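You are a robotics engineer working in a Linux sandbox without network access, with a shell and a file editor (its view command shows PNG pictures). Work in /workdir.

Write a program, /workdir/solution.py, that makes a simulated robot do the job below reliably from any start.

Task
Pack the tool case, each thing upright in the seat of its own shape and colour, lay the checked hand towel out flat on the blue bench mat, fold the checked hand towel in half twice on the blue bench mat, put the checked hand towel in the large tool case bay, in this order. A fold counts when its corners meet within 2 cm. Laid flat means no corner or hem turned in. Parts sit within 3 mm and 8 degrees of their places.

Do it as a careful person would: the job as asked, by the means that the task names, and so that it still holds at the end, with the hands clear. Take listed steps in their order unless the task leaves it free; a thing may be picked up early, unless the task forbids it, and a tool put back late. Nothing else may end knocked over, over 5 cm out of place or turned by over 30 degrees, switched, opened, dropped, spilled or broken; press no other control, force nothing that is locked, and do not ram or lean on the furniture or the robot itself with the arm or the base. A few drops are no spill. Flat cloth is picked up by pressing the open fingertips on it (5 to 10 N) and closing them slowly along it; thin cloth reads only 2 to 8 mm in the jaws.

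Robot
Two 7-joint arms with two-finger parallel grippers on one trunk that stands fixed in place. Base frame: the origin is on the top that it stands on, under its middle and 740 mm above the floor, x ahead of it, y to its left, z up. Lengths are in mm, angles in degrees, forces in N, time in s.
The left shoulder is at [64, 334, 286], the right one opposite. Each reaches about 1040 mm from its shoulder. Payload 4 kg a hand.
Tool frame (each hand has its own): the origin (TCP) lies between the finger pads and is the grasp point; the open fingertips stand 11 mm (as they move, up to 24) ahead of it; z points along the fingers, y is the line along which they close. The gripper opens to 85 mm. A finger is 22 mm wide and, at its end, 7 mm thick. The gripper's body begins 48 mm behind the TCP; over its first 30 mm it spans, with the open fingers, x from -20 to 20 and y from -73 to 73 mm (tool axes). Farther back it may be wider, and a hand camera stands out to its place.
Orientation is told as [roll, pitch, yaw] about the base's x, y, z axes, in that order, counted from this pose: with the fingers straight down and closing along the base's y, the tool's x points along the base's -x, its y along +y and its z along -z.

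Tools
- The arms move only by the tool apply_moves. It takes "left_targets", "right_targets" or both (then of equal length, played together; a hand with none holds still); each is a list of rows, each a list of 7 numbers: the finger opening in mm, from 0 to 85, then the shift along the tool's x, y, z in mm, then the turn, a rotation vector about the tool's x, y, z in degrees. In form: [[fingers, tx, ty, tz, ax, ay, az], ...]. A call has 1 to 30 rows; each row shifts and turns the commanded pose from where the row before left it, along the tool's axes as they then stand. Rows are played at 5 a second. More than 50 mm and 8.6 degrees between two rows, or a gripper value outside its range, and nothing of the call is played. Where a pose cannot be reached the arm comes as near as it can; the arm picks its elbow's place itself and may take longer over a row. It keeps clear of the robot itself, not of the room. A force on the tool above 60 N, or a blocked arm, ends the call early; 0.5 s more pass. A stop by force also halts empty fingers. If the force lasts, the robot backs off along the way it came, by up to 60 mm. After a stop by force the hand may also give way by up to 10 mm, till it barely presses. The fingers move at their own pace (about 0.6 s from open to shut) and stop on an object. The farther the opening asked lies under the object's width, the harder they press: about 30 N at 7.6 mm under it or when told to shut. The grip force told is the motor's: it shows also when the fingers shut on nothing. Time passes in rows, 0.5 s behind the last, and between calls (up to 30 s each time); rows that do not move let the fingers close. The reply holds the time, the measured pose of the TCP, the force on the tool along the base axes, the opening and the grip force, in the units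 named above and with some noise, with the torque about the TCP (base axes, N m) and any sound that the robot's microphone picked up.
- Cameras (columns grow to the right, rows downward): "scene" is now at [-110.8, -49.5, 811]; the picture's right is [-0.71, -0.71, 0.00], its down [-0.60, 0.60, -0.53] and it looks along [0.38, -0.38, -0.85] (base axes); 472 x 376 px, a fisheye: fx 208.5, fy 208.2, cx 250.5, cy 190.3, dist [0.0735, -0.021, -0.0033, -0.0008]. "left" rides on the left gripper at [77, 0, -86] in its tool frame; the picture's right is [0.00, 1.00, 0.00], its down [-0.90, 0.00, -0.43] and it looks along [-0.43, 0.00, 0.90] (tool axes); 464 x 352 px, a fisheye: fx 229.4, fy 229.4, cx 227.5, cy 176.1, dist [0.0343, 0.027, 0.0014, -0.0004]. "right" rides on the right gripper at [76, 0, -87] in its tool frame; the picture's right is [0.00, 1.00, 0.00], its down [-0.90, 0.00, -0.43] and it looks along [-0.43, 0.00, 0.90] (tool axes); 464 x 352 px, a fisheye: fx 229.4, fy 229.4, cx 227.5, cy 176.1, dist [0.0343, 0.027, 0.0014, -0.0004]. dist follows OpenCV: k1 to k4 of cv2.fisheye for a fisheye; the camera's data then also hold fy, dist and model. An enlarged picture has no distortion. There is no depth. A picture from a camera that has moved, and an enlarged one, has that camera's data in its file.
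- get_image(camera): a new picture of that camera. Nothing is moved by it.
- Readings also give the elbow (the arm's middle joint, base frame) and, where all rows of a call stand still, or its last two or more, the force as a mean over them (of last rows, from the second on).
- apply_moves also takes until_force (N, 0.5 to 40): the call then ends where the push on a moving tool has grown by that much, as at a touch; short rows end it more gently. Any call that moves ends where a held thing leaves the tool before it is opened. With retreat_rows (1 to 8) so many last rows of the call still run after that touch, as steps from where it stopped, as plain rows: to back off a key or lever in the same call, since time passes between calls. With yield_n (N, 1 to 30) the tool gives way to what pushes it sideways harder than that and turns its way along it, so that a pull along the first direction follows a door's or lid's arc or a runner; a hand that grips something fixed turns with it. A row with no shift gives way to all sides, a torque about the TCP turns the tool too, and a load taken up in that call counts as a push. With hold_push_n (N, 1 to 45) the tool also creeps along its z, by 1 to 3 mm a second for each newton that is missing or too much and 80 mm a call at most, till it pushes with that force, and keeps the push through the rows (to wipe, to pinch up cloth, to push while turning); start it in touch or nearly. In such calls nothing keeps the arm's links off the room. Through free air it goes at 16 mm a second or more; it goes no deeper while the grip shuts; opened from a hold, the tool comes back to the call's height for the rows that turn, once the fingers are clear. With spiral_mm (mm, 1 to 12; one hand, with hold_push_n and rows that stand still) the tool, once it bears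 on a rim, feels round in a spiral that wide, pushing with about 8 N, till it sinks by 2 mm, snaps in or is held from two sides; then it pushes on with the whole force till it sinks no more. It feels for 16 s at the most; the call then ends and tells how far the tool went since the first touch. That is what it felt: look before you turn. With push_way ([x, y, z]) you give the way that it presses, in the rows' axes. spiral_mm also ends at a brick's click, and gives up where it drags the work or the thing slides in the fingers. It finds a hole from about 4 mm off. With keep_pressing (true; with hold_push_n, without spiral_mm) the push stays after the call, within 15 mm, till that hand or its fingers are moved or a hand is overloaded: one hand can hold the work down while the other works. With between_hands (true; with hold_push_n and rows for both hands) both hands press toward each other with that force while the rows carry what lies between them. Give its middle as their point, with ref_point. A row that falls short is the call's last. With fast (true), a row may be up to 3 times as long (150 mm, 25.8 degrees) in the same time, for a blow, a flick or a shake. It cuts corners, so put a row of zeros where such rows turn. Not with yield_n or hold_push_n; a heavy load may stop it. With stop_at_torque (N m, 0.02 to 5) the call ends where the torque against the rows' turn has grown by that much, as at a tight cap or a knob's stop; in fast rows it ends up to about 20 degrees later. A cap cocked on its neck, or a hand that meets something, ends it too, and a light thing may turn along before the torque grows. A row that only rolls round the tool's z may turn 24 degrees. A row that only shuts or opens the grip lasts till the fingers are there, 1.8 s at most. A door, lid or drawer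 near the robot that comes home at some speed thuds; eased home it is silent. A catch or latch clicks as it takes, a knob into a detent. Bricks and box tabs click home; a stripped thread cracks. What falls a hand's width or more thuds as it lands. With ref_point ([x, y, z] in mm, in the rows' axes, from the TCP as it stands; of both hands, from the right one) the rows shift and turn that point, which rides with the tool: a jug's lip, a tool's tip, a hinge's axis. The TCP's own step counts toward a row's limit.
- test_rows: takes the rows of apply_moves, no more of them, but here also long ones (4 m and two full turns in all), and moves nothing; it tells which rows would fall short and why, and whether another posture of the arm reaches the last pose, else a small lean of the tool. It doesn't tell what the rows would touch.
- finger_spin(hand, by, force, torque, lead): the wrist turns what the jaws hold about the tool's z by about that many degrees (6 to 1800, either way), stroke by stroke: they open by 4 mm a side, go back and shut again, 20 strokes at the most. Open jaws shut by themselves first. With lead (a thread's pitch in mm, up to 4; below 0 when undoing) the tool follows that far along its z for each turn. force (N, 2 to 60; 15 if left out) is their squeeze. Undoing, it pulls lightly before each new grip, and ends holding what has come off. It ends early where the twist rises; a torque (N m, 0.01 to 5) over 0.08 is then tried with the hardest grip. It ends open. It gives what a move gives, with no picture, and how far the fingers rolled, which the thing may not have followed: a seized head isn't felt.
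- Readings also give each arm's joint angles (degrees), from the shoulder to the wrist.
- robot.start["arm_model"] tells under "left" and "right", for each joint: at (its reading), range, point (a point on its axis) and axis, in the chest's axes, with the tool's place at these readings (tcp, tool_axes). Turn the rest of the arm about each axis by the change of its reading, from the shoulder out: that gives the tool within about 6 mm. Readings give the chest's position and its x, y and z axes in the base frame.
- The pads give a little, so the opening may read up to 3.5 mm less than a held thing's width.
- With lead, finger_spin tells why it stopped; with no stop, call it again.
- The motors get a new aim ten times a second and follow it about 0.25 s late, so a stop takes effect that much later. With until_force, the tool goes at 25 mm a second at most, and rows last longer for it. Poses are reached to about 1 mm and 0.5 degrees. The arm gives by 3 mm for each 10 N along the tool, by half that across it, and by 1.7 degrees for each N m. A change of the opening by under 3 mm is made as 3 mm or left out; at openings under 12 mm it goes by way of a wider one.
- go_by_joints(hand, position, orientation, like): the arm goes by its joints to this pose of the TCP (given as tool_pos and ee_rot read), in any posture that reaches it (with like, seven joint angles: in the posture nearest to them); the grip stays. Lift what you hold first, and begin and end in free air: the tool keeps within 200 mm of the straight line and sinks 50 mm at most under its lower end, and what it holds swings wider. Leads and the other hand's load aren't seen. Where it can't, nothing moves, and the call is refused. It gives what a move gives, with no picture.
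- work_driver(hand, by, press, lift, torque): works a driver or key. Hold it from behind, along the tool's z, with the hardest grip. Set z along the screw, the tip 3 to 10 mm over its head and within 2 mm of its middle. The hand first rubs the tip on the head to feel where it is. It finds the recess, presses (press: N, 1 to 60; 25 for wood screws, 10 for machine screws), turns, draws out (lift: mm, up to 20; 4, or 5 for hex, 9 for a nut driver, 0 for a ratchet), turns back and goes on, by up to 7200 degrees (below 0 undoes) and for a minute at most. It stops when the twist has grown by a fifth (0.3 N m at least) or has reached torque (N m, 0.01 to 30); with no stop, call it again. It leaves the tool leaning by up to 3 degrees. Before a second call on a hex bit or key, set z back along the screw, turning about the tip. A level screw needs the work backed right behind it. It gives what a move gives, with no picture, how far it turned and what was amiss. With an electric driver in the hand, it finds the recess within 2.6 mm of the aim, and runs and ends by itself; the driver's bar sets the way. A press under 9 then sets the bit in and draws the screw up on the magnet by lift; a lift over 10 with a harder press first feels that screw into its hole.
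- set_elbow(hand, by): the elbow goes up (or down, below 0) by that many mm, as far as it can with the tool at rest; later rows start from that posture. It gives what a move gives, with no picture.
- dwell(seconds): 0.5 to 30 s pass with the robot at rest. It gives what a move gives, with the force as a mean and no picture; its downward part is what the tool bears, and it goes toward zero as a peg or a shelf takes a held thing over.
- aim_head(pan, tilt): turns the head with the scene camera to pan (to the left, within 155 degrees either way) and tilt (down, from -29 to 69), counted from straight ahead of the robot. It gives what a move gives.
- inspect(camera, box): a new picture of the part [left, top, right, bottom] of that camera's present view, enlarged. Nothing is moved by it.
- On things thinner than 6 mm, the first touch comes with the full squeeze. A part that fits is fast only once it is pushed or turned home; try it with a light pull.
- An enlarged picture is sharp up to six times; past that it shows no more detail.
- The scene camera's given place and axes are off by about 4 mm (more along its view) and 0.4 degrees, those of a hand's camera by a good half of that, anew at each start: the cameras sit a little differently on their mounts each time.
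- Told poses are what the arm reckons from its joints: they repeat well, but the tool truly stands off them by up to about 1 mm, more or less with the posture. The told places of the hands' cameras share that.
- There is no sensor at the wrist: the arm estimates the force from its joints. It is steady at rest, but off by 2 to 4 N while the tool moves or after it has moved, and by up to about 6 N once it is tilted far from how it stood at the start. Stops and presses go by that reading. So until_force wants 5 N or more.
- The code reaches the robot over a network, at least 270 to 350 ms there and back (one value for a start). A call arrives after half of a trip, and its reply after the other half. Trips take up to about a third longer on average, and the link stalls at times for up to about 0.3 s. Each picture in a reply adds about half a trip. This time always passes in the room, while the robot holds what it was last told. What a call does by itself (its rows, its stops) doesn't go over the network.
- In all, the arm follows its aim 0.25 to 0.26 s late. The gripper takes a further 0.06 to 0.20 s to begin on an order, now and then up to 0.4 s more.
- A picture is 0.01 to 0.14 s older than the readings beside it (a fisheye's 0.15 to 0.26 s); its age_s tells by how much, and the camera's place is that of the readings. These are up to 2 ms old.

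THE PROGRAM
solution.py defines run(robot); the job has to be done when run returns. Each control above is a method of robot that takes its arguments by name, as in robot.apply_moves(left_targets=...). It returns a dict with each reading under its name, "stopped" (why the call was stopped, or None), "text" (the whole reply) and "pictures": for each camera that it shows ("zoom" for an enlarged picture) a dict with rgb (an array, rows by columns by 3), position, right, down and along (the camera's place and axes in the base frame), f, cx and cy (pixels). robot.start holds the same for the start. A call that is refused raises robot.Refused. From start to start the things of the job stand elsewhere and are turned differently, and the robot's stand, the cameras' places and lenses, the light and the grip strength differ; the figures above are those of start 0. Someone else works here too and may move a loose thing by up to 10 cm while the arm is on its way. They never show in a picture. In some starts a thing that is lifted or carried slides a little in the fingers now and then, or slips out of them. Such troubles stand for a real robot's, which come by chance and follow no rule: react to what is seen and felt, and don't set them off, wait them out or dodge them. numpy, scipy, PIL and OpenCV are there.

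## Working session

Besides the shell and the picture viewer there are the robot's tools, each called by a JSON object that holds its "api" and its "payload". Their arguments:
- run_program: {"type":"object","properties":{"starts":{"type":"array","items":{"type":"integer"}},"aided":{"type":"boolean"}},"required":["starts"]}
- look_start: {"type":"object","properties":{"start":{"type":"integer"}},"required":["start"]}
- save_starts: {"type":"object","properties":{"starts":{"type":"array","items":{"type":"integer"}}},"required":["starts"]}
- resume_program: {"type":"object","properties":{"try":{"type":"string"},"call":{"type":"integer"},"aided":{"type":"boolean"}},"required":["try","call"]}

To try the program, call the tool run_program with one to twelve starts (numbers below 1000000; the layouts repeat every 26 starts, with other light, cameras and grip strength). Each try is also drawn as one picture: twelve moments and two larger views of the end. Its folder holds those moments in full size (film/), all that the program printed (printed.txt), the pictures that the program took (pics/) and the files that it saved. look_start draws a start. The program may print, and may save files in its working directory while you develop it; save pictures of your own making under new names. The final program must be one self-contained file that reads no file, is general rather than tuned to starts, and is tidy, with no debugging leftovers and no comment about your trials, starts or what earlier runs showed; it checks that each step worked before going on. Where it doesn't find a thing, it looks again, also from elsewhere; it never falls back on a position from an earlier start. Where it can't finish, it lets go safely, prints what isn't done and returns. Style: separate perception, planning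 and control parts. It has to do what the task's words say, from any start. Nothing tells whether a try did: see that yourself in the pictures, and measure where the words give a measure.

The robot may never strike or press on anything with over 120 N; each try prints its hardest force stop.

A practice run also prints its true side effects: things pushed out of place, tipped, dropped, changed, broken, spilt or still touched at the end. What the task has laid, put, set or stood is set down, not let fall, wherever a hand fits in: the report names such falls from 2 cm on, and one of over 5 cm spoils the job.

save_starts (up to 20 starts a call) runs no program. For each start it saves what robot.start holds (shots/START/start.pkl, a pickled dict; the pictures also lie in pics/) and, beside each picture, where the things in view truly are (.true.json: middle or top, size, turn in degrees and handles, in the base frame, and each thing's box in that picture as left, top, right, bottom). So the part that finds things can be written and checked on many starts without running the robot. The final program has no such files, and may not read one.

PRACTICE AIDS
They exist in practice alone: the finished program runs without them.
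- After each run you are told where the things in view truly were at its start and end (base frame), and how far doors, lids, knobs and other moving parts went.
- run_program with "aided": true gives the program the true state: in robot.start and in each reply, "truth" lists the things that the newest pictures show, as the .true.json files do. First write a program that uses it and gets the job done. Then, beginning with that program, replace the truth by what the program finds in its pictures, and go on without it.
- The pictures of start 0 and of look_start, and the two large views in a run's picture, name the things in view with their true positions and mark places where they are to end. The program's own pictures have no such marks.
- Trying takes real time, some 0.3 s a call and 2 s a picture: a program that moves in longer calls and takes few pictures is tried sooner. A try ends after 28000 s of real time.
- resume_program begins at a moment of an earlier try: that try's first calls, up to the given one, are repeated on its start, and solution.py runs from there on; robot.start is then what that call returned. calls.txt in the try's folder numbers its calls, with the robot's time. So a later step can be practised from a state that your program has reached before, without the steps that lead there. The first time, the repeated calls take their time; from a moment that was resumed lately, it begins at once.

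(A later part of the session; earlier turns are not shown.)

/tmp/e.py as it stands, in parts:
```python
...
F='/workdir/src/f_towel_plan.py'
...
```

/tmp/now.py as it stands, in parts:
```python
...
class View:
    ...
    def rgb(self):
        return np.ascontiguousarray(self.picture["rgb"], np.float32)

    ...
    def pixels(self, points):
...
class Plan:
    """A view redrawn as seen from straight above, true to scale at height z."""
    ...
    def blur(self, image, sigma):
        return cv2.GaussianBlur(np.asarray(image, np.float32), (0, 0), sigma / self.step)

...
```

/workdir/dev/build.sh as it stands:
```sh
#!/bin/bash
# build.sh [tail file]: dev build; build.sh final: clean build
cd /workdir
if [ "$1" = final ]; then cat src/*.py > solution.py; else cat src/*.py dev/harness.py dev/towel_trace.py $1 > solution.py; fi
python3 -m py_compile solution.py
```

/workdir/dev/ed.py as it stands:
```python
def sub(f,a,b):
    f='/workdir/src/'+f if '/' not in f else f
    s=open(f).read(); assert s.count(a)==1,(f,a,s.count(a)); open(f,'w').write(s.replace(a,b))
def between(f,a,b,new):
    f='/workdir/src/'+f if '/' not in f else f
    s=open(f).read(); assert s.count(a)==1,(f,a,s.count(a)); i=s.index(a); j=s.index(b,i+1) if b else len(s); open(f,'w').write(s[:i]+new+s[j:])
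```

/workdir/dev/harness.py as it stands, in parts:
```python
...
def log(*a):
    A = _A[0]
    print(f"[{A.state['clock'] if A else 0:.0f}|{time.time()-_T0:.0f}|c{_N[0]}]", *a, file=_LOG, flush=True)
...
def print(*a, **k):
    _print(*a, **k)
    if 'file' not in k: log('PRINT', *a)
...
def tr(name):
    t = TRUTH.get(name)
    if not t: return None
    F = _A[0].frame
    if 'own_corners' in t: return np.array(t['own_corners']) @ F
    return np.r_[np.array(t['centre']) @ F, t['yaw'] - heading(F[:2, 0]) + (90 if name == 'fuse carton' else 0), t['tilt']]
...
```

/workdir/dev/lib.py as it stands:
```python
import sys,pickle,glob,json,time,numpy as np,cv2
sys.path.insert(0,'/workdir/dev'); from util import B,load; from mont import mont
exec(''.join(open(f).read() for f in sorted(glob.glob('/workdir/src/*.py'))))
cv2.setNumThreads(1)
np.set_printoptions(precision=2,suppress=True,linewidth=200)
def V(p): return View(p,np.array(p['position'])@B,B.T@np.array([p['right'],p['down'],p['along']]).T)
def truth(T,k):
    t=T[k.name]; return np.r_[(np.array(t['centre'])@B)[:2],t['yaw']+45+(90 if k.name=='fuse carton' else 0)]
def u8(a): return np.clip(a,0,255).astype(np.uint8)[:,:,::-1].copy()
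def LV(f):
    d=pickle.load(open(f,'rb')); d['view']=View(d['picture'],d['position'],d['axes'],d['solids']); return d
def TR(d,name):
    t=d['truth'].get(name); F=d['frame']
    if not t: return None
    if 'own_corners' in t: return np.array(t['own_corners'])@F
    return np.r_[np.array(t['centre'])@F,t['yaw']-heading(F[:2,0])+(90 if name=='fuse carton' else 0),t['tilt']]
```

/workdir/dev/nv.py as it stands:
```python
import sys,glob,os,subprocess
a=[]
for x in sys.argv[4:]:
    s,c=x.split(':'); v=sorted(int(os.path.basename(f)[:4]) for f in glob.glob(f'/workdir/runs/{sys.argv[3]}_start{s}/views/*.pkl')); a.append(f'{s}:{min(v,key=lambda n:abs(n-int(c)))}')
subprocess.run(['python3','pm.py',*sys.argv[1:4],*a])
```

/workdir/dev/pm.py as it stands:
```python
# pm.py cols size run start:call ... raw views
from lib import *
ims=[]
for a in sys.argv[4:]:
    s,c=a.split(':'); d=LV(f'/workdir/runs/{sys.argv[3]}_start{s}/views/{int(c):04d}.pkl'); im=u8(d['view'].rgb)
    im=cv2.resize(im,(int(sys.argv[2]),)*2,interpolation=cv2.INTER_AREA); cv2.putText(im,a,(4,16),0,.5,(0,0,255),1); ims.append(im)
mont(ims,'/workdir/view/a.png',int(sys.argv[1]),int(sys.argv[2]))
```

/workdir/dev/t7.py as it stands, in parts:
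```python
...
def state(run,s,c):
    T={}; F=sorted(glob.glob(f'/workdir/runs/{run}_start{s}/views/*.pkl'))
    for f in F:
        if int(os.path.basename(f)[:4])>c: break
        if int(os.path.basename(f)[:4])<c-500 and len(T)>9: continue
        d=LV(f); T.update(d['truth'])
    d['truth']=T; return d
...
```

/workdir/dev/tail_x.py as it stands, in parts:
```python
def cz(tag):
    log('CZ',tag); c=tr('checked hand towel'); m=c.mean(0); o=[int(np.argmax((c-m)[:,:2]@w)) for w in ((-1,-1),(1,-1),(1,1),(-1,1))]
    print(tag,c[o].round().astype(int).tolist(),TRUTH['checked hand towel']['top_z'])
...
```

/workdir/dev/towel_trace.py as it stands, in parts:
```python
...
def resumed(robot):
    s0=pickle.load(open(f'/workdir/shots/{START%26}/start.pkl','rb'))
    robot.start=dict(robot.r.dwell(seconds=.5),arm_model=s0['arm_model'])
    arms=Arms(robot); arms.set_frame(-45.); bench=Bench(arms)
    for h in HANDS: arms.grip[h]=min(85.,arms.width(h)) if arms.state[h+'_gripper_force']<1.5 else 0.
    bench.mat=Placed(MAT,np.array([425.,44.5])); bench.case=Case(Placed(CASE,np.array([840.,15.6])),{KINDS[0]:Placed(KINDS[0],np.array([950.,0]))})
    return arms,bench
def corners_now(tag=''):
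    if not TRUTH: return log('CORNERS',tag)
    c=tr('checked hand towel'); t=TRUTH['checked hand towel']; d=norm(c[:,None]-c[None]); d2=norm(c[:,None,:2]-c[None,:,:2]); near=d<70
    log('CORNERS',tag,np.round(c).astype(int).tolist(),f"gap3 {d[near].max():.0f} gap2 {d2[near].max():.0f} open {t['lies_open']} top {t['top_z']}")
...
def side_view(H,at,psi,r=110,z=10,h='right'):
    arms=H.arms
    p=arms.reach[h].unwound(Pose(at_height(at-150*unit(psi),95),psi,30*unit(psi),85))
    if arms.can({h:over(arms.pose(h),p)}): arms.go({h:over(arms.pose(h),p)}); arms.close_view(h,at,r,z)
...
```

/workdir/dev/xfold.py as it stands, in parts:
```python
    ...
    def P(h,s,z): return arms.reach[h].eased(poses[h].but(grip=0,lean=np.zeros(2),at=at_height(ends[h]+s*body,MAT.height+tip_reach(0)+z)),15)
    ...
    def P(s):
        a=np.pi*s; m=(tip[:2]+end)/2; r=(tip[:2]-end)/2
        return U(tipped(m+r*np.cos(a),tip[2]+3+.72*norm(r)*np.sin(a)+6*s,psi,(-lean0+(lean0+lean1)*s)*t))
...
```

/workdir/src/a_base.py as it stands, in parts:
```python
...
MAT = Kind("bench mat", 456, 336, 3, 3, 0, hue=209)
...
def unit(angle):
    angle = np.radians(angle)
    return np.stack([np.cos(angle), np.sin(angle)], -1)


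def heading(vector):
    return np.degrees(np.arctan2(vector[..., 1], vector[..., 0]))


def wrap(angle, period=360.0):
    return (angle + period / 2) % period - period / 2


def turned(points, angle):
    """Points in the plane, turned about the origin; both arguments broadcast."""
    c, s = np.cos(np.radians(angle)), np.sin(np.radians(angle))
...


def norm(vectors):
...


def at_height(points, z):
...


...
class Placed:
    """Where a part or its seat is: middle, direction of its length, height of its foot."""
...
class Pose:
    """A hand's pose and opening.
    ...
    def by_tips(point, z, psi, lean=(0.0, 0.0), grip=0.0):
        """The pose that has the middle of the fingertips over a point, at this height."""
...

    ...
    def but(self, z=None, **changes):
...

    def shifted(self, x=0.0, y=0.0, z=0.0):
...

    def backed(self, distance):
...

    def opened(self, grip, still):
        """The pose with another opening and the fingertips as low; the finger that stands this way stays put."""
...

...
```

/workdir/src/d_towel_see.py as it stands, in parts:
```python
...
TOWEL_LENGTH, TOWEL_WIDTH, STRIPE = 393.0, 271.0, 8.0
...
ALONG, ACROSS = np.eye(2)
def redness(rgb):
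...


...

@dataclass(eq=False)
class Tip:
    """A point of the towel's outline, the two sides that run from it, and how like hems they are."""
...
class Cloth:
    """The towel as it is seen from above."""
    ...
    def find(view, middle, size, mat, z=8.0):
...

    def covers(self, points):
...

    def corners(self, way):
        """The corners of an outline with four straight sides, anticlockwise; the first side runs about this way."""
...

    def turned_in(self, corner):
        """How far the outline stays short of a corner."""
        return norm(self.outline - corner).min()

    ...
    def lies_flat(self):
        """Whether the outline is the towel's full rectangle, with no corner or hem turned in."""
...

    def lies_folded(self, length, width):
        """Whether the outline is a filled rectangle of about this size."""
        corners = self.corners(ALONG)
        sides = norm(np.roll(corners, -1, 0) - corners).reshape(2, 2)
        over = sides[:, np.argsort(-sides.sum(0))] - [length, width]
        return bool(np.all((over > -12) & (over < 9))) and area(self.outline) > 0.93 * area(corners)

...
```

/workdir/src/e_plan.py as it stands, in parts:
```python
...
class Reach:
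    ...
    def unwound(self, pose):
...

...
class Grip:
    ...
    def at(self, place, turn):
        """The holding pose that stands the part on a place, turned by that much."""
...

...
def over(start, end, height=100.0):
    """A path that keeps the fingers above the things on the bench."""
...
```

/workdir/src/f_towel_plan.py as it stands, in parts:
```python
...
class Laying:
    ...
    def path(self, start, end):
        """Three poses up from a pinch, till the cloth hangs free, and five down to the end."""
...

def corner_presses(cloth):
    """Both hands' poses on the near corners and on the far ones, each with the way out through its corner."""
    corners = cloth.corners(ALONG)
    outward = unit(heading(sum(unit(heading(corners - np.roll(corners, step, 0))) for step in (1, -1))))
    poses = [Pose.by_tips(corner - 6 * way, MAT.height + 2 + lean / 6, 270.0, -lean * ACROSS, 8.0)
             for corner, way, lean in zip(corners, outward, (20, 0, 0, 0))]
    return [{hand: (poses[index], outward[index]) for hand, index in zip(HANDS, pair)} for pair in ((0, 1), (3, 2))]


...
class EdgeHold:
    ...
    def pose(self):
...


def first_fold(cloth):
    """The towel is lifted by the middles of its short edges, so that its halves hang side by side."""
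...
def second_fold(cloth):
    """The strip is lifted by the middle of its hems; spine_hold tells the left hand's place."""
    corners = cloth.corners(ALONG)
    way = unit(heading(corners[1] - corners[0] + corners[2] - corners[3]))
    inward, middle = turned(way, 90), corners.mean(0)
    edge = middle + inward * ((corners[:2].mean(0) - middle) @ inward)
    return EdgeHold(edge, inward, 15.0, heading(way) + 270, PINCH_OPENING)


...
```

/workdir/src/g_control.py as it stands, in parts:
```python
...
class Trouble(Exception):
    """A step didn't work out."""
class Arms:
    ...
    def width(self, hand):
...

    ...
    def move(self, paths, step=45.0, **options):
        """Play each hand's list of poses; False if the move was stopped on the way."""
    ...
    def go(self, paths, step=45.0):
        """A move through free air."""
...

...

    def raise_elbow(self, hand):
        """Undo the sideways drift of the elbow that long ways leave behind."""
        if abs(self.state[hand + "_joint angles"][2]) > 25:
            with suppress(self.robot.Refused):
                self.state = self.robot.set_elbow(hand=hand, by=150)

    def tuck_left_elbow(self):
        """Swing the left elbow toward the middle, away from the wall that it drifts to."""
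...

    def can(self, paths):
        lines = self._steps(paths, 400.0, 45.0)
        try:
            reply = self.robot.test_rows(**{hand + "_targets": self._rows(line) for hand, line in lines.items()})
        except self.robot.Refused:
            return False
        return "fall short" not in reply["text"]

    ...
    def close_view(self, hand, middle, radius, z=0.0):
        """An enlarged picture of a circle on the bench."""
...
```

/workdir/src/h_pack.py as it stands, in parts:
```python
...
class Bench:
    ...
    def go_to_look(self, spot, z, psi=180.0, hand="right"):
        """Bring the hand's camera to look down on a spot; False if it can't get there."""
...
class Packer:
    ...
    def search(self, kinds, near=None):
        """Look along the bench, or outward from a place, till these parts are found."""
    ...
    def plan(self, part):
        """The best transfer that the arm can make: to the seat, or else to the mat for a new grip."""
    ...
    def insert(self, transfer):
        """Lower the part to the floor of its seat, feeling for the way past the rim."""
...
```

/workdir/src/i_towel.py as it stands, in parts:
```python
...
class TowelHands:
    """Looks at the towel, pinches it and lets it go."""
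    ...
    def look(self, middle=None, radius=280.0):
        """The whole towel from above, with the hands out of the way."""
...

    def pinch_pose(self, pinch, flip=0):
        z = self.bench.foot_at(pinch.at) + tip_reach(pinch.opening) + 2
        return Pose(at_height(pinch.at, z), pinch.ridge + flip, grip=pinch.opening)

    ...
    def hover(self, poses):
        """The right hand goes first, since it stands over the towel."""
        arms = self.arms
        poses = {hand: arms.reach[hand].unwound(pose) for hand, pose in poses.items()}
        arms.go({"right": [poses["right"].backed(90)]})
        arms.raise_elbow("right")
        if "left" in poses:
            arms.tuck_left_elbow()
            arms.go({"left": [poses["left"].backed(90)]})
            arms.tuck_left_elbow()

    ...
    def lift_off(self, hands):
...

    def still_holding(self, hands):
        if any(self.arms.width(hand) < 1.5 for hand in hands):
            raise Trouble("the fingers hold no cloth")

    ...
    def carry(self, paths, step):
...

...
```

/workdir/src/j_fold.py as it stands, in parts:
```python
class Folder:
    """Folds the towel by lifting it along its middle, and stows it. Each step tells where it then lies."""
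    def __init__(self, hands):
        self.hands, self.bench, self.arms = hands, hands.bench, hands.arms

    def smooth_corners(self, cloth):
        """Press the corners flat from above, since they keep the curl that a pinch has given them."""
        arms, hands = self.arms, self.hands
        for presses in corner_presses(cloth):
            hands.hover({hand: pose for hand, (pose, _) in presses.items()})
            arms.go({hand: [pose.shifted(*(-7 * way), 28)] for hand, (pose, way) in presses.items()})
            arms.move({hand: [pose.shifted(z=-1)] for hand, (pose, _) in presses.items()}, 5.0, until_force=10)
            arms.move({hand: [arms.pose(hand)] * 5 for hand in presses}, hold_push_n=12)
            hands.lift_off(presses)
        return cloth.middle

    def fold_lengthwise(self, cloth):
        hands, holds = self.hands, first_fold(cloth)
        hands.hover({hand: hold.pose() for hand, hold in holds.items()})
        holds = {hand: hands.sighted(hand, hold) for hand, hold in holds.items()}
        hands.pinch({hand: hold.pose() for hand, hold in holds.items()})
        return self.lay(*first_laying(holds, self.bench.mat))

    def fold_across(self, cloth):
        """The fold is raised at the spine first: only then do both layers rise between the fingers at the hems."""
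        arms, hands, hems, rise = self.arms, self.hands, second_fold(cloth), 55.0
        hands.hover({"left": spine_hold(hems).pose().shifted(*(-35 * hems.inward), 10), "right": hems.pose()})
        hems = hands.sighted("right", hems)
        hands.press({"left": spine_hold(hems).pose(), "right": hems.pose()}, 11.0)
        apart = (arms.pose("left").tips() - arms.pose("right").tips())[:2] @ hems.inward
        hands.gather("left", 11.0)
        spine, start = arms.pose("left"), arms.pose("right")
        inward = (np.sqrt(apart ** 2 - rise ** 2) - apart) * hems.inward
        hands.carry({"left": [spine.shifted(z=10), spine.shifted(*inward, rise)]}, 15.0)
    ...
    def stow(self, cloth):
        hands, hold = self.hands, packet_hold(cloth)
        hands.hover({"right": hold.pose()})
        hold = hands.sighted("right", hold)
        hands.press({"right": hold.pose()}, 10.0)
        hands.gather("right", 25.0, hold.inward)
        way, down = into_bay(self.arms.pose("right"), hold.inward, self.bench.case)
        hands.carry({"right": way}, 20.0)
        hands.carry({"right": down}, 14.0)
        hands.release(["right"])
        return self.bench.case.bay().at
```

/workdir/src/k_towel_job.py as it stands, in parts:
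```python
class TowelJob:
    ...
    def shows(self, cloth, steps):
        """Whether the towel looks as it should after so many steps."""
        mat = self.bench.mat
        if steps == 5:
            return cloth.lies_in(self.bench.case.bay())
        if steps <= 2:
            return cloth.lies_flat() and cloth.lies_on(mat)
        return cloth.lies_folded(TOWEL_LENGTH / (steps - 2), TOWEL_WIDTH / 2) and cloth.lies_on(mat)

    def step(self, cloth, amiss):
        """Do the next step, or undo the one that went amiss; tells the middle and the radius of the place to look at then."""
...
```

View /workdir/view/a.png

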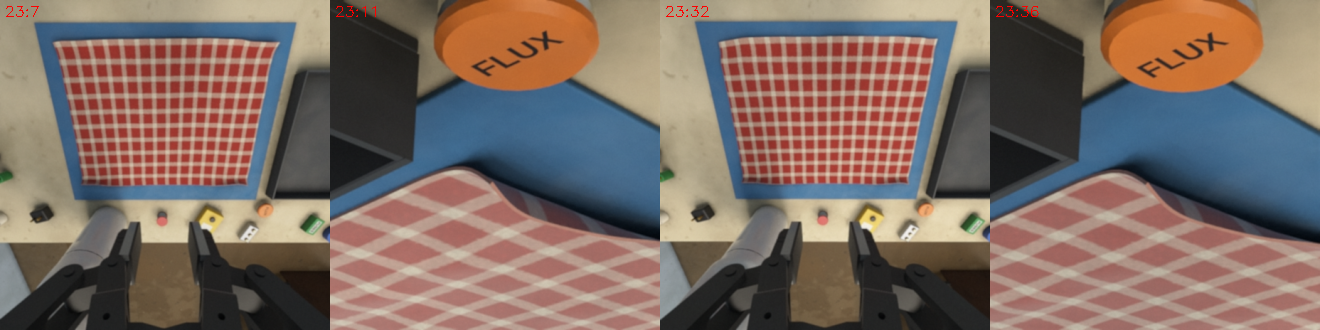

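```bash
cd /workdir/dev; cat > z1.py <<'E'
from lib import *
import os
ims=[]
for x in sys.argv[1:]:
    r,s,c=x.split(':'); fs=glob.glob(f'/workdir/runs/{r}_start{s}/views/*.pkl'); f=min(fs,key=lambda f:abs(int(os.path.basename(f)[:4])-int(c))); d=LV(f)
    t=TR(d,'checked hand towel'); p=Plan(d['view'],t[:,:2].mean(0),(440,320),5,1.1); im=u8(p.rgb[::-1])
    cv2.putText(im,x,(150,150),0,.6,(0,0,0),2)
    for q in t:
        a=(q[:2]-p.corner)/1.1; cv2.putText(im,str(int(q[2])),(int(a[0]+(10 if a[0]<200 else -30)),int(im.shape[0]-a[1]+(-12 if a[1]<150 else 22))),0,.6,(0,0,0),2)
    ims.append(im)
while len(ims)%3: ims.append(ims[0]*0)
cv2.imwrite('/workdir/view/a.png',np.vstack([np.hstack(ims[i:i+3]) for i in range(0,len(ims),3)]))
E
python3 z1.py 118:204:620 118:211:541 118:209:470 116:15:223 113:8:289 113:17:305
```

```text
(no output)
```

View /workdir/view/a.png

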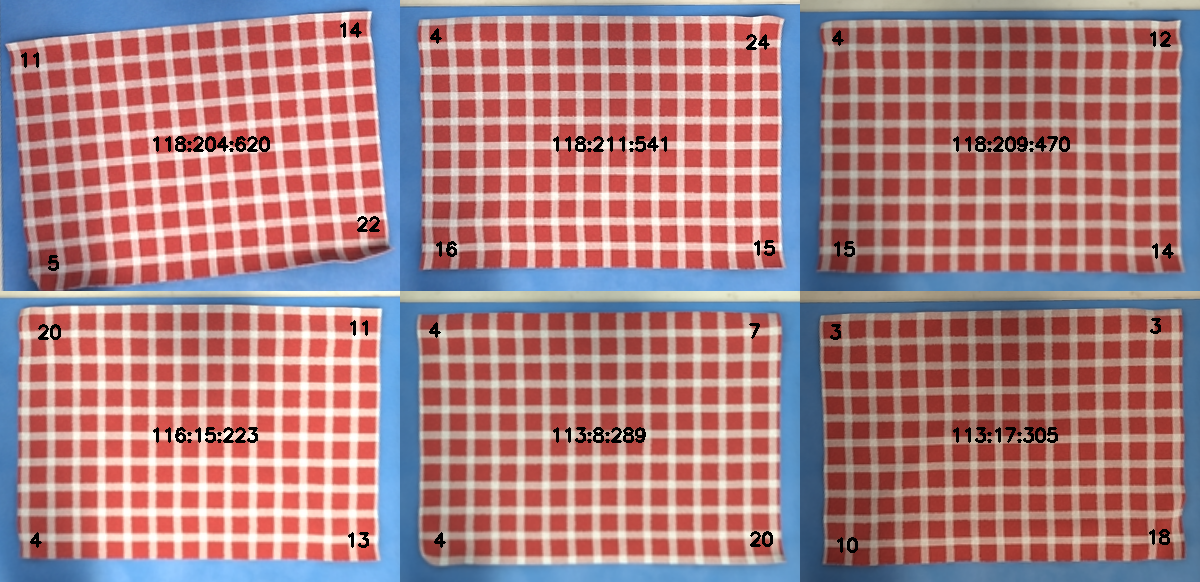

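```bash
cd /workdir; cat > dev/xcurl.py <<'E'
def cz(tag,H=None):
    if H: H.arms.robot.inspect(camera='scene',box=[100,40,400,300])
    log('CZ',tag); c=tr('checked hand towel'); m=c.mean(0); o=[int(np.argmax((c-m)[:,:2]@w)) for w in ((-1,-1),(1,-1),(1,1),(-1,1))]
    print(tag,str(c[o].round().astype(int).tolist()).replace(' ',''),TRUTH['checked hand towel']['top_z'])
def decurl(H,spec,over,opening,close,push):
    """spec: hand -> (tip, way angle, psi, lean)"""
    arms=H.arms; P={};W={}
    for h,(tip,a,psi,lean) in spec.items():
        w=unit(a); P[h]=arms.reach[h].unwound(Pose.by_tips(tip-(over+opening/2)*w,MAT.height+2+norm(lean)/6,psi,lean,opening)); W[h]=w
    if 'right' in P: H.hover(P)
    else: arms.tuck_left_elbow(); arms.go({'left':[P['left'].backed(90)]}); arms.tuck_left_elbow()
    arms.go({h:[P[h].shifted(*(-9*W[h]),26)] for h in P})
    arms.move({h:[P[h].shifted(z=-1)] for h in P},5.,until_force=10)
    rows={}
    for h in P:
        p=arms.pose(h); rows[h]=[p]*4+[p.opened(g,-W[h]) for g in np.linspace(opening,opening-close,6)[1:]]; rows[h]+=[rows[h][-1]]*2
    arms.move(rows,hold_push_n=push)
    arms.move({h:[arms.pose(h).but(grip=arms.grip[h]+4).shifted(z=4),arms.pose(h).but(z=120,grip=arms.grip[h]+4)] for h in P},25.)
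E
cat dev/xcurl.py > dev/tail_x.py; cat >> dev/tail_x.py <<'E'
def dev(robot):
    arms,bench=resumed(robot); H=TowelHands(bench); Z=np.zeros(2)
    c=H.look(bench.mat.at).corners(ALONG); cz('start')
    decurl(H,{'left':(c[3],135,225.,Z),'right':(c[2],45,315.,Z)},4.,44.,24.,8)
    decurl(H,{'left':(c[0],205,295.,12*unit(295.)),'right':(c[1],-45,225.,Z)},4.,44.,24.,8)
    c=H.look(bench.mat.at).corners(ALONG); cz('after')
    for f in (0,.15,.3): decurl(H,{'right':(c[1]+(c[0]-c[1])*f-[11,0],-90,180.,Z)},4.,44.,24.,8)
    c=H.look(bench.mat.at).corners(ALONG); cz('after')
    side_view(H,c[1],225.,80)
E
dev/build.sh dev/tail_x.py
```

```text
(no output)
```

{"api": "resume_program", "payload": {"try": "116_start23", "call": 154, "aided": true}}

```text
start 23: the program ran to its end; ended at 384 s after 49 calls; force stops 0; side effects: none; picture: runs/120_start23/film.png
truly, at the start (base frame, mm): solder reel middle [173.0, -417.0, 15.0], turned -93.0 degrees; signal finder middle [244.0, -508.0, 17.0], turned 17.0 degrees; flux tin middle [375.0, -582.0, 11.0], turned -139.0 degrees; aerial splitter middle [306.0, -613.0, 14.0], turned -160.0 degrees; fuse carton middle [439.0, -711.0, 12.0], turned 113.0 degrees; tape roll middle [470.0, -785.0, 10.0], turned 112.0 degrees; meter battery middle [538.0, -748.0, 9.0], turned 92.0 degrees; power adaptor middle [568.0, -824.0, 23.0], turned -154.0 degrees; checked hand towel middle [713.0, -187.0, 24.0], its own corners [[728.0, -272.0, 1.0], [586.0, -213.0, 2.0], [663.0, -126.0, 23.0], [730.0, -200.0, 45.0]], 23% lying open; blue bench mat top [332.0, -269.0, 3.0], turned -45.0 degrees; large tool case bay top [552.0, -530.0, 5.0], turned -45.0 degrees
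truly, at the end (base frame, mm): solder reel middle [173.0, -417.0, 15.0], turned -93.0 degrees; signal finder middle [244.0, -508.0, 17.0], turned 17.0 degrees; flux tin middle [375.0, -582.0, 11.0], turned -139.0 degrees; aerial splitter middle [306.0, -613.0, 14.0], turned -160.0 degrees; fuse carton middle [439.0, -711.0, 12.0], turned 113.0 degrees; tape roll middle [470.0, -785.0, 10.0], turned 112.0 degrees; meter battery middle [538.0, -748.0, 9.0], turned 92.0 degrees; power adaptor middle [568.0, -824.0, 23.0], turned -154.0 degrees; checked hand towel middle [341.0, -272.0, 5.0], its own corners [[288.0, -46.0, 12.0], [120.0, -250.0, 4.0], [370.0, -493.0, 11.0], [567.0, -310.0, 5.0]], 94% lying open; blue bench mat top [332.0, -269.0, 3.0], turned -45.0 degrees; large tool case bay top [552.0, -530.0, 5.0], turned -45.0 degrees; tool case middle [605.0, -583.0, 18.0], turned -45.0 degrees
start [[230,-76,25],[621,-82,16],[624,183,19],[228,184,16]] 25.0
after [[238,-78,4],[617,-78,8],[618,187,4],[235,177,12]] 16.0
after [[262,-92,4],[610,-87,11],[620,182,5],[236,171,12]] 20.0
```

```bash
cd /workdir; grep -E "decurl" runs/120_start23/log.txt | grep -E "reach|meet" | cut -c1-420 | head -3; ls runs/120_start23/views; cd dev; python3 nv.py 3 400 120 23:25 23:45 23:49
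```

```text
0005.pkl
0007.pkl
0025.pkl
0044.pkl
0048.pkl
```

View /workdir/view/a.png

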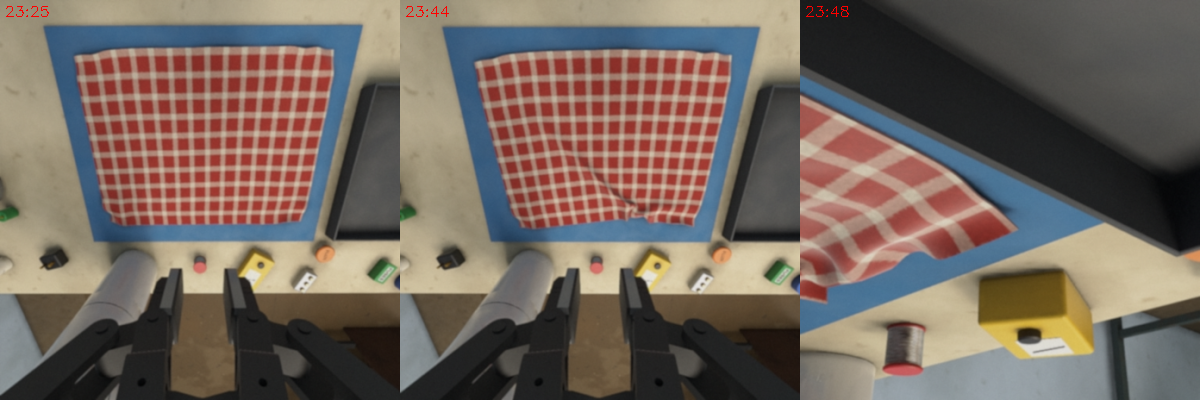

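```bash
cd /workdir; python3 - <<'E'
import sys; sys.path.insert(0,'dev')
from ed import *
sub('src/d_towel_see.py','''@dataclass(eq=False)
class Tip:''','''def cloth_height(views, spot):
    """How high the cloth stands at most round a spot, by matching its checks between two views."""
    levels, misfits, checks = np.arange(-4.0, 40.0), [], []
    for z in levels:
        plans = [Plan(view, spot, 72, z, 1.5) for view in views]
        one, other = (plan.blur(redness(plan.rgb), 1.0) for plan in plans)
        misfits.append(plans[0].blur((one - other) ** 2, 3.5))
        checks.append(np.minimum(one, other) * (norm(plans[0].grid - spot) < 28))
    best = np.argmin(misfits, 0)
    red = np.take_along_axis(np.array(checks), best[None], 0)[0] > 0.5 * np.max(checks)
    return np.percentile(levels[best[red]], 90) if red.any() else 0.0


@dataclass(eq=False)
class Tip:''')
E
cat > dev/xcurl.py <<'E'
def cz(tag,H=None):
    log('CZ',tag); c=tr('checked hand towel'); m=c.mean(0); o=[int(np.argmax((c-m)[:,:2]@w)) for w in ((-1,-1),(1,-1),(1,1),(-1,1))]
    print(tag,str(c[o].round().astype(int).tolist()).replace(' ',''),TRUTH['checked hand towel']['top_z'])
def measure(H,tag):
    cloth=H.look(H.bench.mat.at); c=cloth.corners(ALONG); cz(tag)
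    H.bench.go_to_look(H.arms.pose('right').at[:2]+(190,60),340,270); v=[cloth.plan.view,H.arms.close_view('right',cloth.middle,260)]
    print([round(cloth_height(v,p),1) for p in (*c,cloth.middle)],[round(cloth.turned_in(p)) for p in c],cloth.lies_flat())
    return c
def decurl(H,spec,over,opening,close,push,back=0):
    """spec: hand -> (tip, way angle, psi, lean)"""
    arms=H.arms; P={};W={}
    for h,(tip,a,psi,lean) in spec.items():
        w=unit(a); P[h]=arms.reach[h].unwound(Pose.by_tips(tip-(over+opening/2)*w,MAT.height+2+norm(lean)/6,psi,lean,opening)); W[h]=w
    if 'right' in P: H.hover(P)
    else: arms.tuck_left_elbow(); arms.go({'left':[P['left'].backed(90)]}); arms.tuck_left_elbow()
    arms.go({h:[P[h].shifted(*(-9*W[h]),26)] for h in P})
    arms.move({h:[P[h].shifted(z=-1)] for h in P},5.,until_force=10)
    rows={}
    for h in P:
        p=arms.pose(h); rows[h]=[p]*4+[p.opened(g,-W[h]) for g in np.r_[np.linspace(opening,opening-close,6)[1:],opening-close,opening-close,np.linspace(opening-close,opening-close+back,4)]]; rows[h]+=[rows[h][-1]]*2
    arms.move(rows,hold_push_n=push)
    H.lift_off(P)
def lowview(H,at,psi,dist=130,z=24,lean=32,r=70):
    arms=H.arms; p=arms.reach['right'].unwound(Pose(at_height(at-dist*unit(psi),z),psi,lean*unit(psi),85))
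    path=over(arms.pose('right'),p.but(z=90))+[p]
    if not arms.can({'right':path}): return log('NOLOW',psi)
    arms.go({'right':path}); v=arms.close_view('right',at,r*1.6,8); arms.go({'right':[p.but(z=110)]}); return v
E
cat dev/xcurl.py > dev/tail_x.py; cat >> dev/tail_x.py <<'E'
def dev(robot):
    arms,bench=resumed(robot); H=TowelHands(bench); Z=np.zeros(2); F=Folder(H)
    c=measure(H,'start')
    decurl(H,{'left':(c[0],205,295.,12*unit(295.)),'right':(c[1],-45,225.,Z)},4.,44.,22.,8,22)
    decurl(H,{'left':(c[3],135,225.,Z),'right':(c[2],45,315.,Z)},4.,44.,22.,8,22)
    c=measure(H,'after')
    m=F.fold_lengthwise(H.look(bench.mat.at)); cloth=H.look(m,220.); corners_now('f1')
    m=F.fold_across(cloth); cloth=H.look(m,140.); corners_now('f2'); print(tr('checked hand towel').round().astype(int).tolist())
    for psi in (135.,170.,100.): lowview(H,cloth.corners(ALONG)[1],psi)
E
dev/build.sh dev/tail_x.py
```

```text
(no output)
```

{"api": "resume_program", "payload": {"try": "116_start23", "call": 154, "aided": true}}

```text
start 23: the program ran to its end; ended at 474 s after 94 calls; force stops 0; side effects: none; picture: runs/121_start23/film.png
truly, at the start (base frame, mm): solder reel middle [173.0, -417.0, 15.0], turned -93.0 degrees; signal finder middle [244.0, -508.0, 17.0], turned 17.0 degrees; flux tin middle [375.0, -582.0, 11.0], turned -139.0 degrees; aerial splitter middle [306.0, -613.0, 14.0], turned -160.0 degrees; fuse carton middle [439.0, -711.0, 12.0], turned 113.0 degrees; tape roll middle [470.0, -785.0, 10.0], turned 112.0 degrees; meter battery middle [538.0, -748.0, 9.0], turned 92.0 degrees; power adaptor middle [568.0, -824.0, 23.0], turned -154.0 degrees; checked hand towel middle [713.0, -187.0, 24.0], its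 own corners [[728.0, -272.0, 1.0], [586.0, -213.0, 2.0], [663.0, -126.0, 23.0], [730.0, -200.0, 45.0]], 23% lying open; blue bench mat top [332.0, -269.0, 3.0], turned -45.0 degrees; large tool case bay top [552.0, -530.0, 5.0], turned -45.0 degrees
truly, at the end (base frame, mm): solder reel middle [173.0, -417.0, 15.0], turned -93.0 degrees; signal finder middle [244.0, -508.0, 17.0], turned 17.0 degrees; flux tin middle [375.0, -582.0, 11.0], turned -139.0 degrees; aerial splitter middle [306.0, -613.0, 14.0], turned -160.0 degrees; checked hand towel middle [319.0, -156.0, 7.0], its own corners [[334.0, -271.0, 7.0], [331.0, -263.0, 4.0], [339.0, -269.0, 14.0], [342.0, -270.0, 8.0]], 27% lying open; blue bench mat top [332.0, -269.0, 3.0], turned -45.0 degrees; tool case middle [605.0, -583.0, 18.0], turned -45.0 degrees
start [[230,-76,25],[621,-82,16],[624,183,19],[228,184,16]] 25.0
[np.float64(12.0), np.float64(14.0), np.float64(6.0), np.float64(6.0), np.float64(1.0)] [3, 1, 5, 3] True
after [[234,-87,4],[624,-83,7],[624,191,5],[228,183,11]] 12.0
[np.float64(4.0), np.float64(7.0), np.float64(5.0), np.float64(5.0), np.float64(1.0)] [5, 2, 5, 4] True
[[428, 45, 7], [420, 48, 4], [430, 49, 14], [433, 51, 8]]
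```

```bash
cd /workdir; ls runs/121_start23/views | tr '\n' ' '; grep -E "NOLOW|cannot|CORNERS" runs/121_start23/log.txt | cut -c1-330; cd dev; cat > z2.py <<'E'
from lib import *
def rel(views,spot):
    levels, misfits, P = np.arange(-4.0, 40.0), [], []
    for z in levels:
        plans = [Plan(view, spot, 72, z, 1.5) for view in views]; P.append(plans)
        one, other = (plan.blur(redness(plan.rgb), 1.0) for plan in plans)
        misfits.append(plans[0].blur((one - other) ** 2, 3.5))
    best=np.argmin(misfits,0); h=cv2.applyColorMap(np.clip(levels[best]*9,0,255).astype(np.uint8),cv2.COLORMAP_JET)
    return cv2.resize(np.vstack([u8(P[8][0].rgb)[::-1],u8(P[8][1].rgb)[::-1],h[::-1]]),None,fx=3,fy=3,interpolation=cv2.INTER_NEAREST)
D=[LV(f'/workdir/runs/121_start23/views/{int(n):04d}.pkl') for n in sys.argv[1:3]]
t=TR(D[0],'checked hand towel'); print(t, D[0]['picture']['rgb'].shape)
im=np.hstack([rel([d['view'] for d in D],q[:2]) for q in t])
L=[cv2.resize(u8(LV(f)['view'].rgb),(432,432)) for f in sorted(glob.glob('/workdir/runs/121_start23/views/*'))[-2:]]
cv2.imwrite('/workdir/view/a.png',np.hstack([im]+L))
E
python3 z2.py 7 11
```

```text
0005.pkl 0007.pkl 0011.pkl 0028.pkl 0032.pkl 0036.pkl 0041.pkl 0043.pkl 0045.pkl 0059.pkl 0064.pkl 0082.pkl 0086.pkl 0091.pkl [404|114|c59] CORNERS f1 [[228, 41, 4], [228, 42, 6], [622, 41, 10], [624, 43, 4]] gap3 7 gap2 3 open 0.52 top 15.0
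[460|241|c82] CORNERS f2 [[428, 45, 7], [420, 48, 4], [430, 49, 14], [433, 51, 8]] gap3 14 gap2 13 open 0.27 top 23.0
[474|252|c93] cannot lowview<<module> [[453, -82, 90, 100, -6, 32, 85], [453, -82, 24, 100, -6, 32, 85]] right hand would fall short: row 3, 4 (row 3: joint 4 at its end (1 is at the shoulder); short by 15.0 mm and 7.0 degrees; no clear posture reaches the last pose from here; it does with the tool turned by [-3.0, 13.0, 6.0] de
[474|252|c93] NOLOW 100.0
[[227.69 183.85  16.  ]
 [229.81 -75.66  25.  ]
 [620.84 -82.02  16.  ]
 [624.38 183.14  19.  ]] (464, 464, 3)
```

View /workdir/view/a.png

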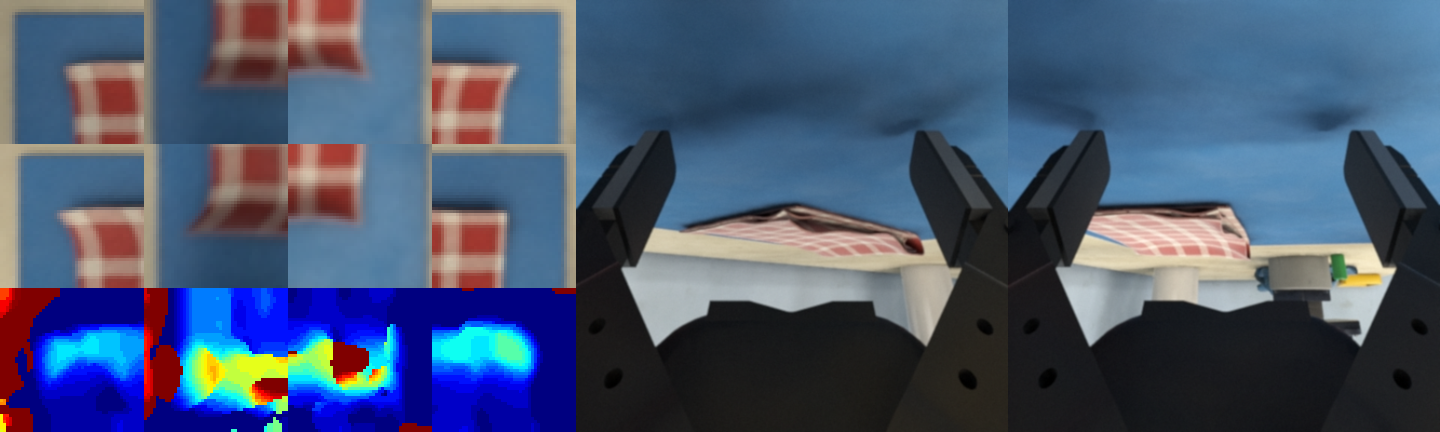

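```bash
cd /workdir; cat > dev/bias.py <<'E'
import sys,glob,re,numpy as np
np.set_printoptions(precision=1,suppress=True,linewidth=200)
def gap(q): return np.linalg.norm(q[:,None]-q[None],axis=2).max()
R={3:[],4:[],5:[]};S=[]
for r in sys.argv[1:]:
  for d in sorted(glob.glob(f'/workdir/runs/{r}_*')):
    order=None;last=None;done=0
    for l in open(d+'/log.txt'):
        if m:=re.search(r'\|c(\d+)\] CORNERS step(\d) (\w)\w+ sides (\[.*?\]) (\[\[.*\]\]) gap3',l):
            q=np.array(eval(m[5]),float); k=int(m[2])
            if last==m[1]: continue
            last=m[1]
            if k<=2 and m[3]=='T': c=q.mean(0); order=[int(np.argmax((q-c)[:,:2]@w)) for w in ((-1,-1),(-1,1),(1,1),(1,-1))]
            elif order and k==3 and m[3]=='T': q=q[order]; R[3].append(np.r_[q[0]-q[1],q[3]-q[2]])
            elif order and k>=4 and gap(q)<28:
                q=q[order]; R[k].append(np.c_[q[:,:2]-q[:,:2].mean(0),q[:,2]])
                if k==4: S.append((round(gap(q)),*eval(m[4])))
for k in R: a=np.array(R[k]); print(k,len(a),'mean',a.mean(0).round(1).tolist(),'sd',a.std(0).round(1).tolist())
a=np.array(R[4])
for du in (0,1,2,3,4):
  print(du,[(dv,round(np.mean([gap(q+np.array([[du,dv,0],[du,-dv,0],[-du,-dv,0],[-du,dv,0]])) for q in a]),1).item()) for dv in (-1,0,1,2,3)])
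print(sorted(S))
E
python3 dev/bias.py 116 118
```

```text
3 22 mean [-0.7, -0.7, 3.5, -0.8, 0.9, 4.8] sd [2.2, 2.0, 3.1, 2.5, 3.8, 5.2]
4 20 mean [[-6.3, -3.0, 4.3], [1.5, 2.7, 4.6], [3.8, -0.9, 6.6], [1.0, 1.2, 11.5]] sd [[2.1, 2.6, 0.8], [2.7, 3.8, 0.9], [1.6, 3.8, 1.4], [2.3, 2.3, 4.2]]
5 8 mean [[0.1, -1.2, 6.2], [-1.0, -0.6, 7.8], [-0.7, -0.9, 9.5], [1.6, 2.8, 16.0]] sd [[2.7, 4.0, 0.7], [2.6, 2.1, 1.3], [3.1, 1.3, 1.9], [2.9, 4.5, 5.4]]
0 [(-1, 15.2), (0, 14.8), (1, 14.8), (2, 14.9), (3, 15.5)]
1 [(-1, 14.7), (0, 14.2), (1, 14.0), (2, 14.3), (3, 14.9)]
2 [(-1, 14.5), (0, 14.0), (1, 13.8), (2, 14.1), (3, 14.8)]
3 [(-1, 14.5), (0, 14.2), (1, 14.0), (2, 14.3), (3, 14.9)]
4 [(-1, 15.0), (0, 14.7), (1, 14.6), (2, 14.8), (3, 15.4)]
[(8, 200, 139, 200, 138), (8, 201, 140, 202, 140), (9, 199, 139, 202, 139), (9, 200, 141, 201, 135), (11, 200, 145, 202, 137), (12, 200, 145, 200, 135), (12, 201, 142, 202, 138), (13, 201, 140, 202, 138), (14, 201, 140, 201, 138), (14, 202, 144, 200, 136), (14, 202, 144, 201, 135), (14, 203, 141, 203, 138), (16, 202, 140, 201, 139), (16, 205, 151, 199, 135), (17, 205, 139, 201, 136), (18, 202, 140, 200, 137), (19, 206, 140, 200, 137), (23, 205, 140, 201, 139), (24, 203, 146, 200, 137), (24, 206, 141, 200, 137)]
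```

```bash
cd /workdir; cp -r src old_src_121; python3 - <<'E'
import sys; sys.path.insert(0,'dev')
from ed import *
f='src/d_towel_see.py'
s=open(f).read(); a=s.index('def cloth_height'); b=s.index('@dataclass(eq=False)\nclass Tip:'); open(f,'w').write(s[:a]+s[b:])
sub(f,'''    def turned_in(self, corner):''','''    def height_at(self, spot, other):
        """How high the cloth stands at most round a spot, by matching its checks with those in another view."""
        plan, levels = Plan(self.plan.view, spot, 72, self.plan.z, 1.5), np.arange(-4.0, 40.0)
        eye, misfits = plan.view.position, []
        for z in levels:
            points = eye + (at_height(plan.grid, plan.z) - eye) * (eye[2] - z) / (eye[2] - plan.z)
            rgb = cv2.remap(other.rgb, other.pixels(points).astype(np.float32), None, cv2.INTER_LINEAR)
            misfits.append(plan.blur(plan.blur(redness(rgb) - redness(plan.rgb), 1.0) ** 2, 3.0) + 2e-4 * z)
        near = self.covers(plan.grid) & (norm(plan.grid - spot) < 26)
        return float(np.percentile(levels[np.argmin(misfits, 0)][near], 90)) if near.any() else 0.0

    def turned_in(self, corner):''')
sub(f,'''    def lies_folded(self, length, width):
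        """Whether the outline is a filled rectangle of about this size."""''','''    def lies_folded(self, length, width, slack):
        """Whether the outline is a filled rectangle of about this size; layers that are askew make it larger."""''')
sub(f,'(over > -12) & (over < 9)','(over > -12) & (over < np.add([8.0, 11.5], slack))')

f='src/f_towel_plan.py'
s=open(f).read(); a=s.index('def corner_presses'); b=s.index('@dataclass(eq=False)\nclass EdgeHold:')
open(f,'w').write(s[:a]+'''def uncurling(corners, index):
    """The hand and its pose for bending a corner down, with one fingertip on its point; and the way inward.

    Beside the right arm, the left hand turns its camera away and leans.
    """
    inward = unit(heading(sum(unit(heading(corners[(index + step) % 4] - corners[index])) for step in (1, -1))))
    hand, turn, lean = (("left", -20, 12.0), ("right", 0, 0.0), ("right", 0, 0.0), ("left", 0, 0.0))[index]
    inward = turned(inward, turn)
    psi = heading(inward) + (90 if hand == "right" else -90)
    return hand, Pose.by_tips(corners[index] + 26 * inward, MAT.height + 2 + lean / 6, psi, lean * unit(psi), 44.0), inward


'''+s[b:])
sub(f,'''    edge = middle + inward * ((corners[:2].mean(0) - middle) @ inward)''','''    edge = middle + 2 * way + inward * ((corners[:2].mean(0) - middle) @ inward)''')

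f='src/i_towel.py'
sub(f,'''    def pinch_pose(self, pinch, flip=0):''','''    def heights(self, cloth, spots):
        """How high the cloth stands at these spots, by a second look from beside the first."""
        pose = self.arms.pose("right")
        if not any(self.bench.go_to_look(pose.at[:2] + (side * 190, 60), 340, pose.psi) for side in (1, -1)):
            raise Trouble("it can't be seen from the side")
        view = self.arms.close_view("right", cloth.middle, norm(cloth.outline - cloth.middle).max() + 20)
        return np.array([cloth.height_at(spot, view) for spot in spots])

    def pinch_pose(self, pinch, flip=0):''')
sub(f,'''        arms.go({"right": [poses["right"].backed(90)]})
        arms.raise_elbow("right")
''','''        if "right" in poses:
            arms.go({"right": [poses["right"].backed(90)]})
            arms.raise_elbow("right")
''')
sub(f,'''    def still_holding(self, hands):
        if any(self.arms.width(hand) < 1.5 for hand in hands):
            raise Trouble("the fingers hold no cloth")''','''    def still_holding(self, hands, least=1.5):
        if any(self.arms.width(hand) < least for hand in hands):
            raise Trouble("the fingers hold too little cloth")''')

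f='src/j_fold.py'
s=open(f).read(); a=s.index('    def smooth_corners'); b=s.index('    def fold_lengthwise')
open(f,'w').write(s[:a]+'''    def smooth_corners(self, cloth):
        """Corners keep the curl that a pinch has given them. The near ones will lie outside, and matter most."""
        for limits in ((4, 4, 8, 8), (7, 7, 11, 11), (9, 9, 14, 14)):
            corners = cloth.corners(ALONG)
            *heights, flat = self.hands.heights(cloth, [*corners, cloth.middle])
            curled = np.flatnonzero(np.subtract(heights, flat) > limits)
            if not len(curled):
                break
            for index in curled:
                self.uncurl(*uncurling(corners, index))
            cloth = self.hands.look(cloth.middle)
            if not cloth.lies_flat():
                break
        return cloth.middle

    def uncurl(self, hand, pose, inward):
        """Pin a corner's point, push it in till the cloth behind it arches, and draw it out again."""
        arms, hands = self.arms, self.hands
        pose = arms.reach[hand].unwound(pose)
        hands.hover({hand: pose})
        arms.go({hand: [pose.shifted(*(9 * inward), 26)]})
        arms.move({hand: [pose.shifted(z=-1)]}, 5.0, until_force=10)
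        pose = arms.pose(hand)
        closings = (0, 0, 0, 0, 4, 9, 13, 18, 22, 22, 22, 22, 15, 7, 0, 0, 0)
        arms.move({hand: [pose.opened(pose.grip - closing, inward) for closing in closings]}, hold_push_n=8)
        hands.lift_off([hand])

'''+s[b:])
sub(f,'''        hands.carry({"right": way}, 20.0)
''','''        hands.carry({"right": way}, 20.0)
        hands.still_holding(["right"], 5.6 - self.slack)
''')
sub(f,'''        self.hands, self.bench, self.arms = hands, hands.bench, hands.arms
''','''        self.hands, self.bench, self.arms = hands, hands.bench, hands.arms
        self.attempts = 0

    @property
    def slack(self):
        """The checks grow milder once the towel has been folded several times."""
        return 1.5 * max(0, self.attempts - 2)
''')
sub(f,'''        hands, holds = self.hands, first_fold(cloth)
''','''        hands, holds = self.hands, first_fold(cloth)
        self.attempts += 1
''')
f='src/k_towel_job.py'
sub(f,'cloth.lies_folded(TOWEL_LENGTH / (steps - 2), TOWEL_WIDTH / 2) and','cloth.lies_folded(TOWEL_LENGTH / (steps - 2), TOWEL_WIDTH / 2, self.folder.slack) and')

f='src/g_control.py'
s=open(f).read(); a=s.index('    def raise_elbow'); b=s.index('    def can(')
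open(f,'w').write(s[:a]+'''    def take_posture(self, hand, joints):
        with suppress(self.robot.Refused):
            self.state = self.robot.go_by_joints(hand=hand, position=self.state[hand + "_tool_pos"],
                                                 orientation=self.state[hand + "_ee_rot"], like=joints)

    def raise_elbow(self, hand):
        """Undo what long ways leave behind: a wrist that has flipped over, and the elbow's sideways drift."""
        joints, pose = self.state[hand + "_joint angles"], self.pose(hand)
        if abs(joints[4]) > 90 and joints[5] < 0:
            self.move({hand: [pose.but(z=max(pose.at[2], 260))]})
            joints = self.state[hand + "_joint angles"]
            self.take_posture(hand, [*joints[:4], wrap(joints[4] + 180), -joints[5], wrap(joints[6] + 180)])
            del self.psi[hand]
            self.move({hand: [self.reach[hand].unwound(pose)]})
        if abs(self.state[hand + "_joint angles"][2]) > 25:
            with suppress(self.robot.Refused):
                self.state = self.robot.set_elbow(hand=hand, by=150)

    def tuck_left_elbow(self):
        """Swing the left elbow toward the middle, away from the wall that it drifts to."""
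        joints = list(self.state["left_joint angles"])
        if joints[2] < 14:
            joints[2] += 2.6 * (20 - joints[2])
            self.take_posture("left", joints)

'''+s[b:])
E
grep -n -E "j\[[-0-9, ]*-1[0-9][0-9], -[0-9]+, [-0-9]+\]" runs/118_start202/log.txt | head -3 | cut -c1-260; n=$(grep -n -m1 -E "j\[[-0-9, ]*-1[0-9][0-9], -[0-9]+, [-0-9]+\]" runs/118_start202/log.txt | cut -d: -f1); sed -n "$((n-4)),$((n-1))p" runs/118_start202/log.txt | cut -c1-260
cd dev; cat > z3.py <<'E'
from lib import *
mat=Placed(MAT,np.array([425.,44.5]))
for a,b in ((7,11),(32,36)):
    D=[LV(f'/workdir/runs/121_start23/views/{n:04d}.pkl') for n in (a,b)]
    c=Cloth.find(D[0]['view'],mat.at,680,mat); t=TR(D[0],'checked hand towel'); t0=time.time()
    print([(round(t[np.argmin(norm(t[:,:2]-q)),2]),c.height_at(q,D[1]['view'])) for q in [*c.corners(ALONG),c.middle]],time.time()-t0)
E
python3 z3.py
```

```text
279:[459|425|c284] _go2<take r [819.5  88.6  79.1 180.1  32.1   0.2  42. ] e[-1.2  0.2  0.8  0.2] w51.9 gf31.4 F[ 0.8 -1.  -1.5] j[-20, 45, -18, 100, -102, -31, 78] el-75 
282:[462|429|c287] _go2<lower r [897.9  88.2  78.5 179.6  31.6   0.1  42. ] e[ 0.2 -0.1 -0.8 -0.1] w51.9 gf31.2 F[ 0.4 -0.9 -1.5] j[-27, 51, -23, 86, -111, -35, 95] el-96 
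283:[463|430|c288] _go2<settle r [897.5  88.9  55.4 179.8  32.   -0.1  42. ] e[-0.2  0.6  0.1  0.1] w51.9 gf31.0 F[ 1.5 -1.5 -2. ] j[-25, 53, -20, 86, -108, -32, 91] el-84 
[446|414|c280]   find_part signal finder [ 437.5 -184.7] yaw 119.2 foot 0.0 s0.82 TRUE [ 438.4 -184.8   17.   118.8    0. ] err [-0.9  0.1] 0.4
[448|415|c281] _go2<settle r [ 440.7 -190.3   71.4  299.1  -15.8   27.8   66. ] e[-0.1  0.1  0.1 -0.2] w66.3 gf0.0 F[-2.  -2.3 -1.5] j[-111, 45, -51, 136, 19, 40, 119] el-464 
[451|418|c282] take<pack r [ 441.  -190.4   32.9  299.2  -15.4   27.8   66. ] e[ 0.3  0.  -0.4 -0. ] w66.3 gf0.1 F[-1.2 -2.6 -0.2] j[-106, 50, -44, 137, 25, 32, 117] el-478 
[452|419|c283] _go2<take r [ 441.3 -190.7   33.   299.2  -15.4   27.8   42. ] e[ 0.6 -0.3 -0.3 -0. ] w51.9 gf31.1 F[-1.1 -2.8 -0.4] j[-106, 50, -44, 137, 25, 32, 117] el-478 
[(25, 16.0), (16, 17.0), (19, 10.0), (16, 8.0), (25, 1.0)] 0.05857086181640625
[(4, 4.0), (7, 7.0), (5, 2.0), (11, 6.0), (7, 1.0)] 0.06017947196960449
```

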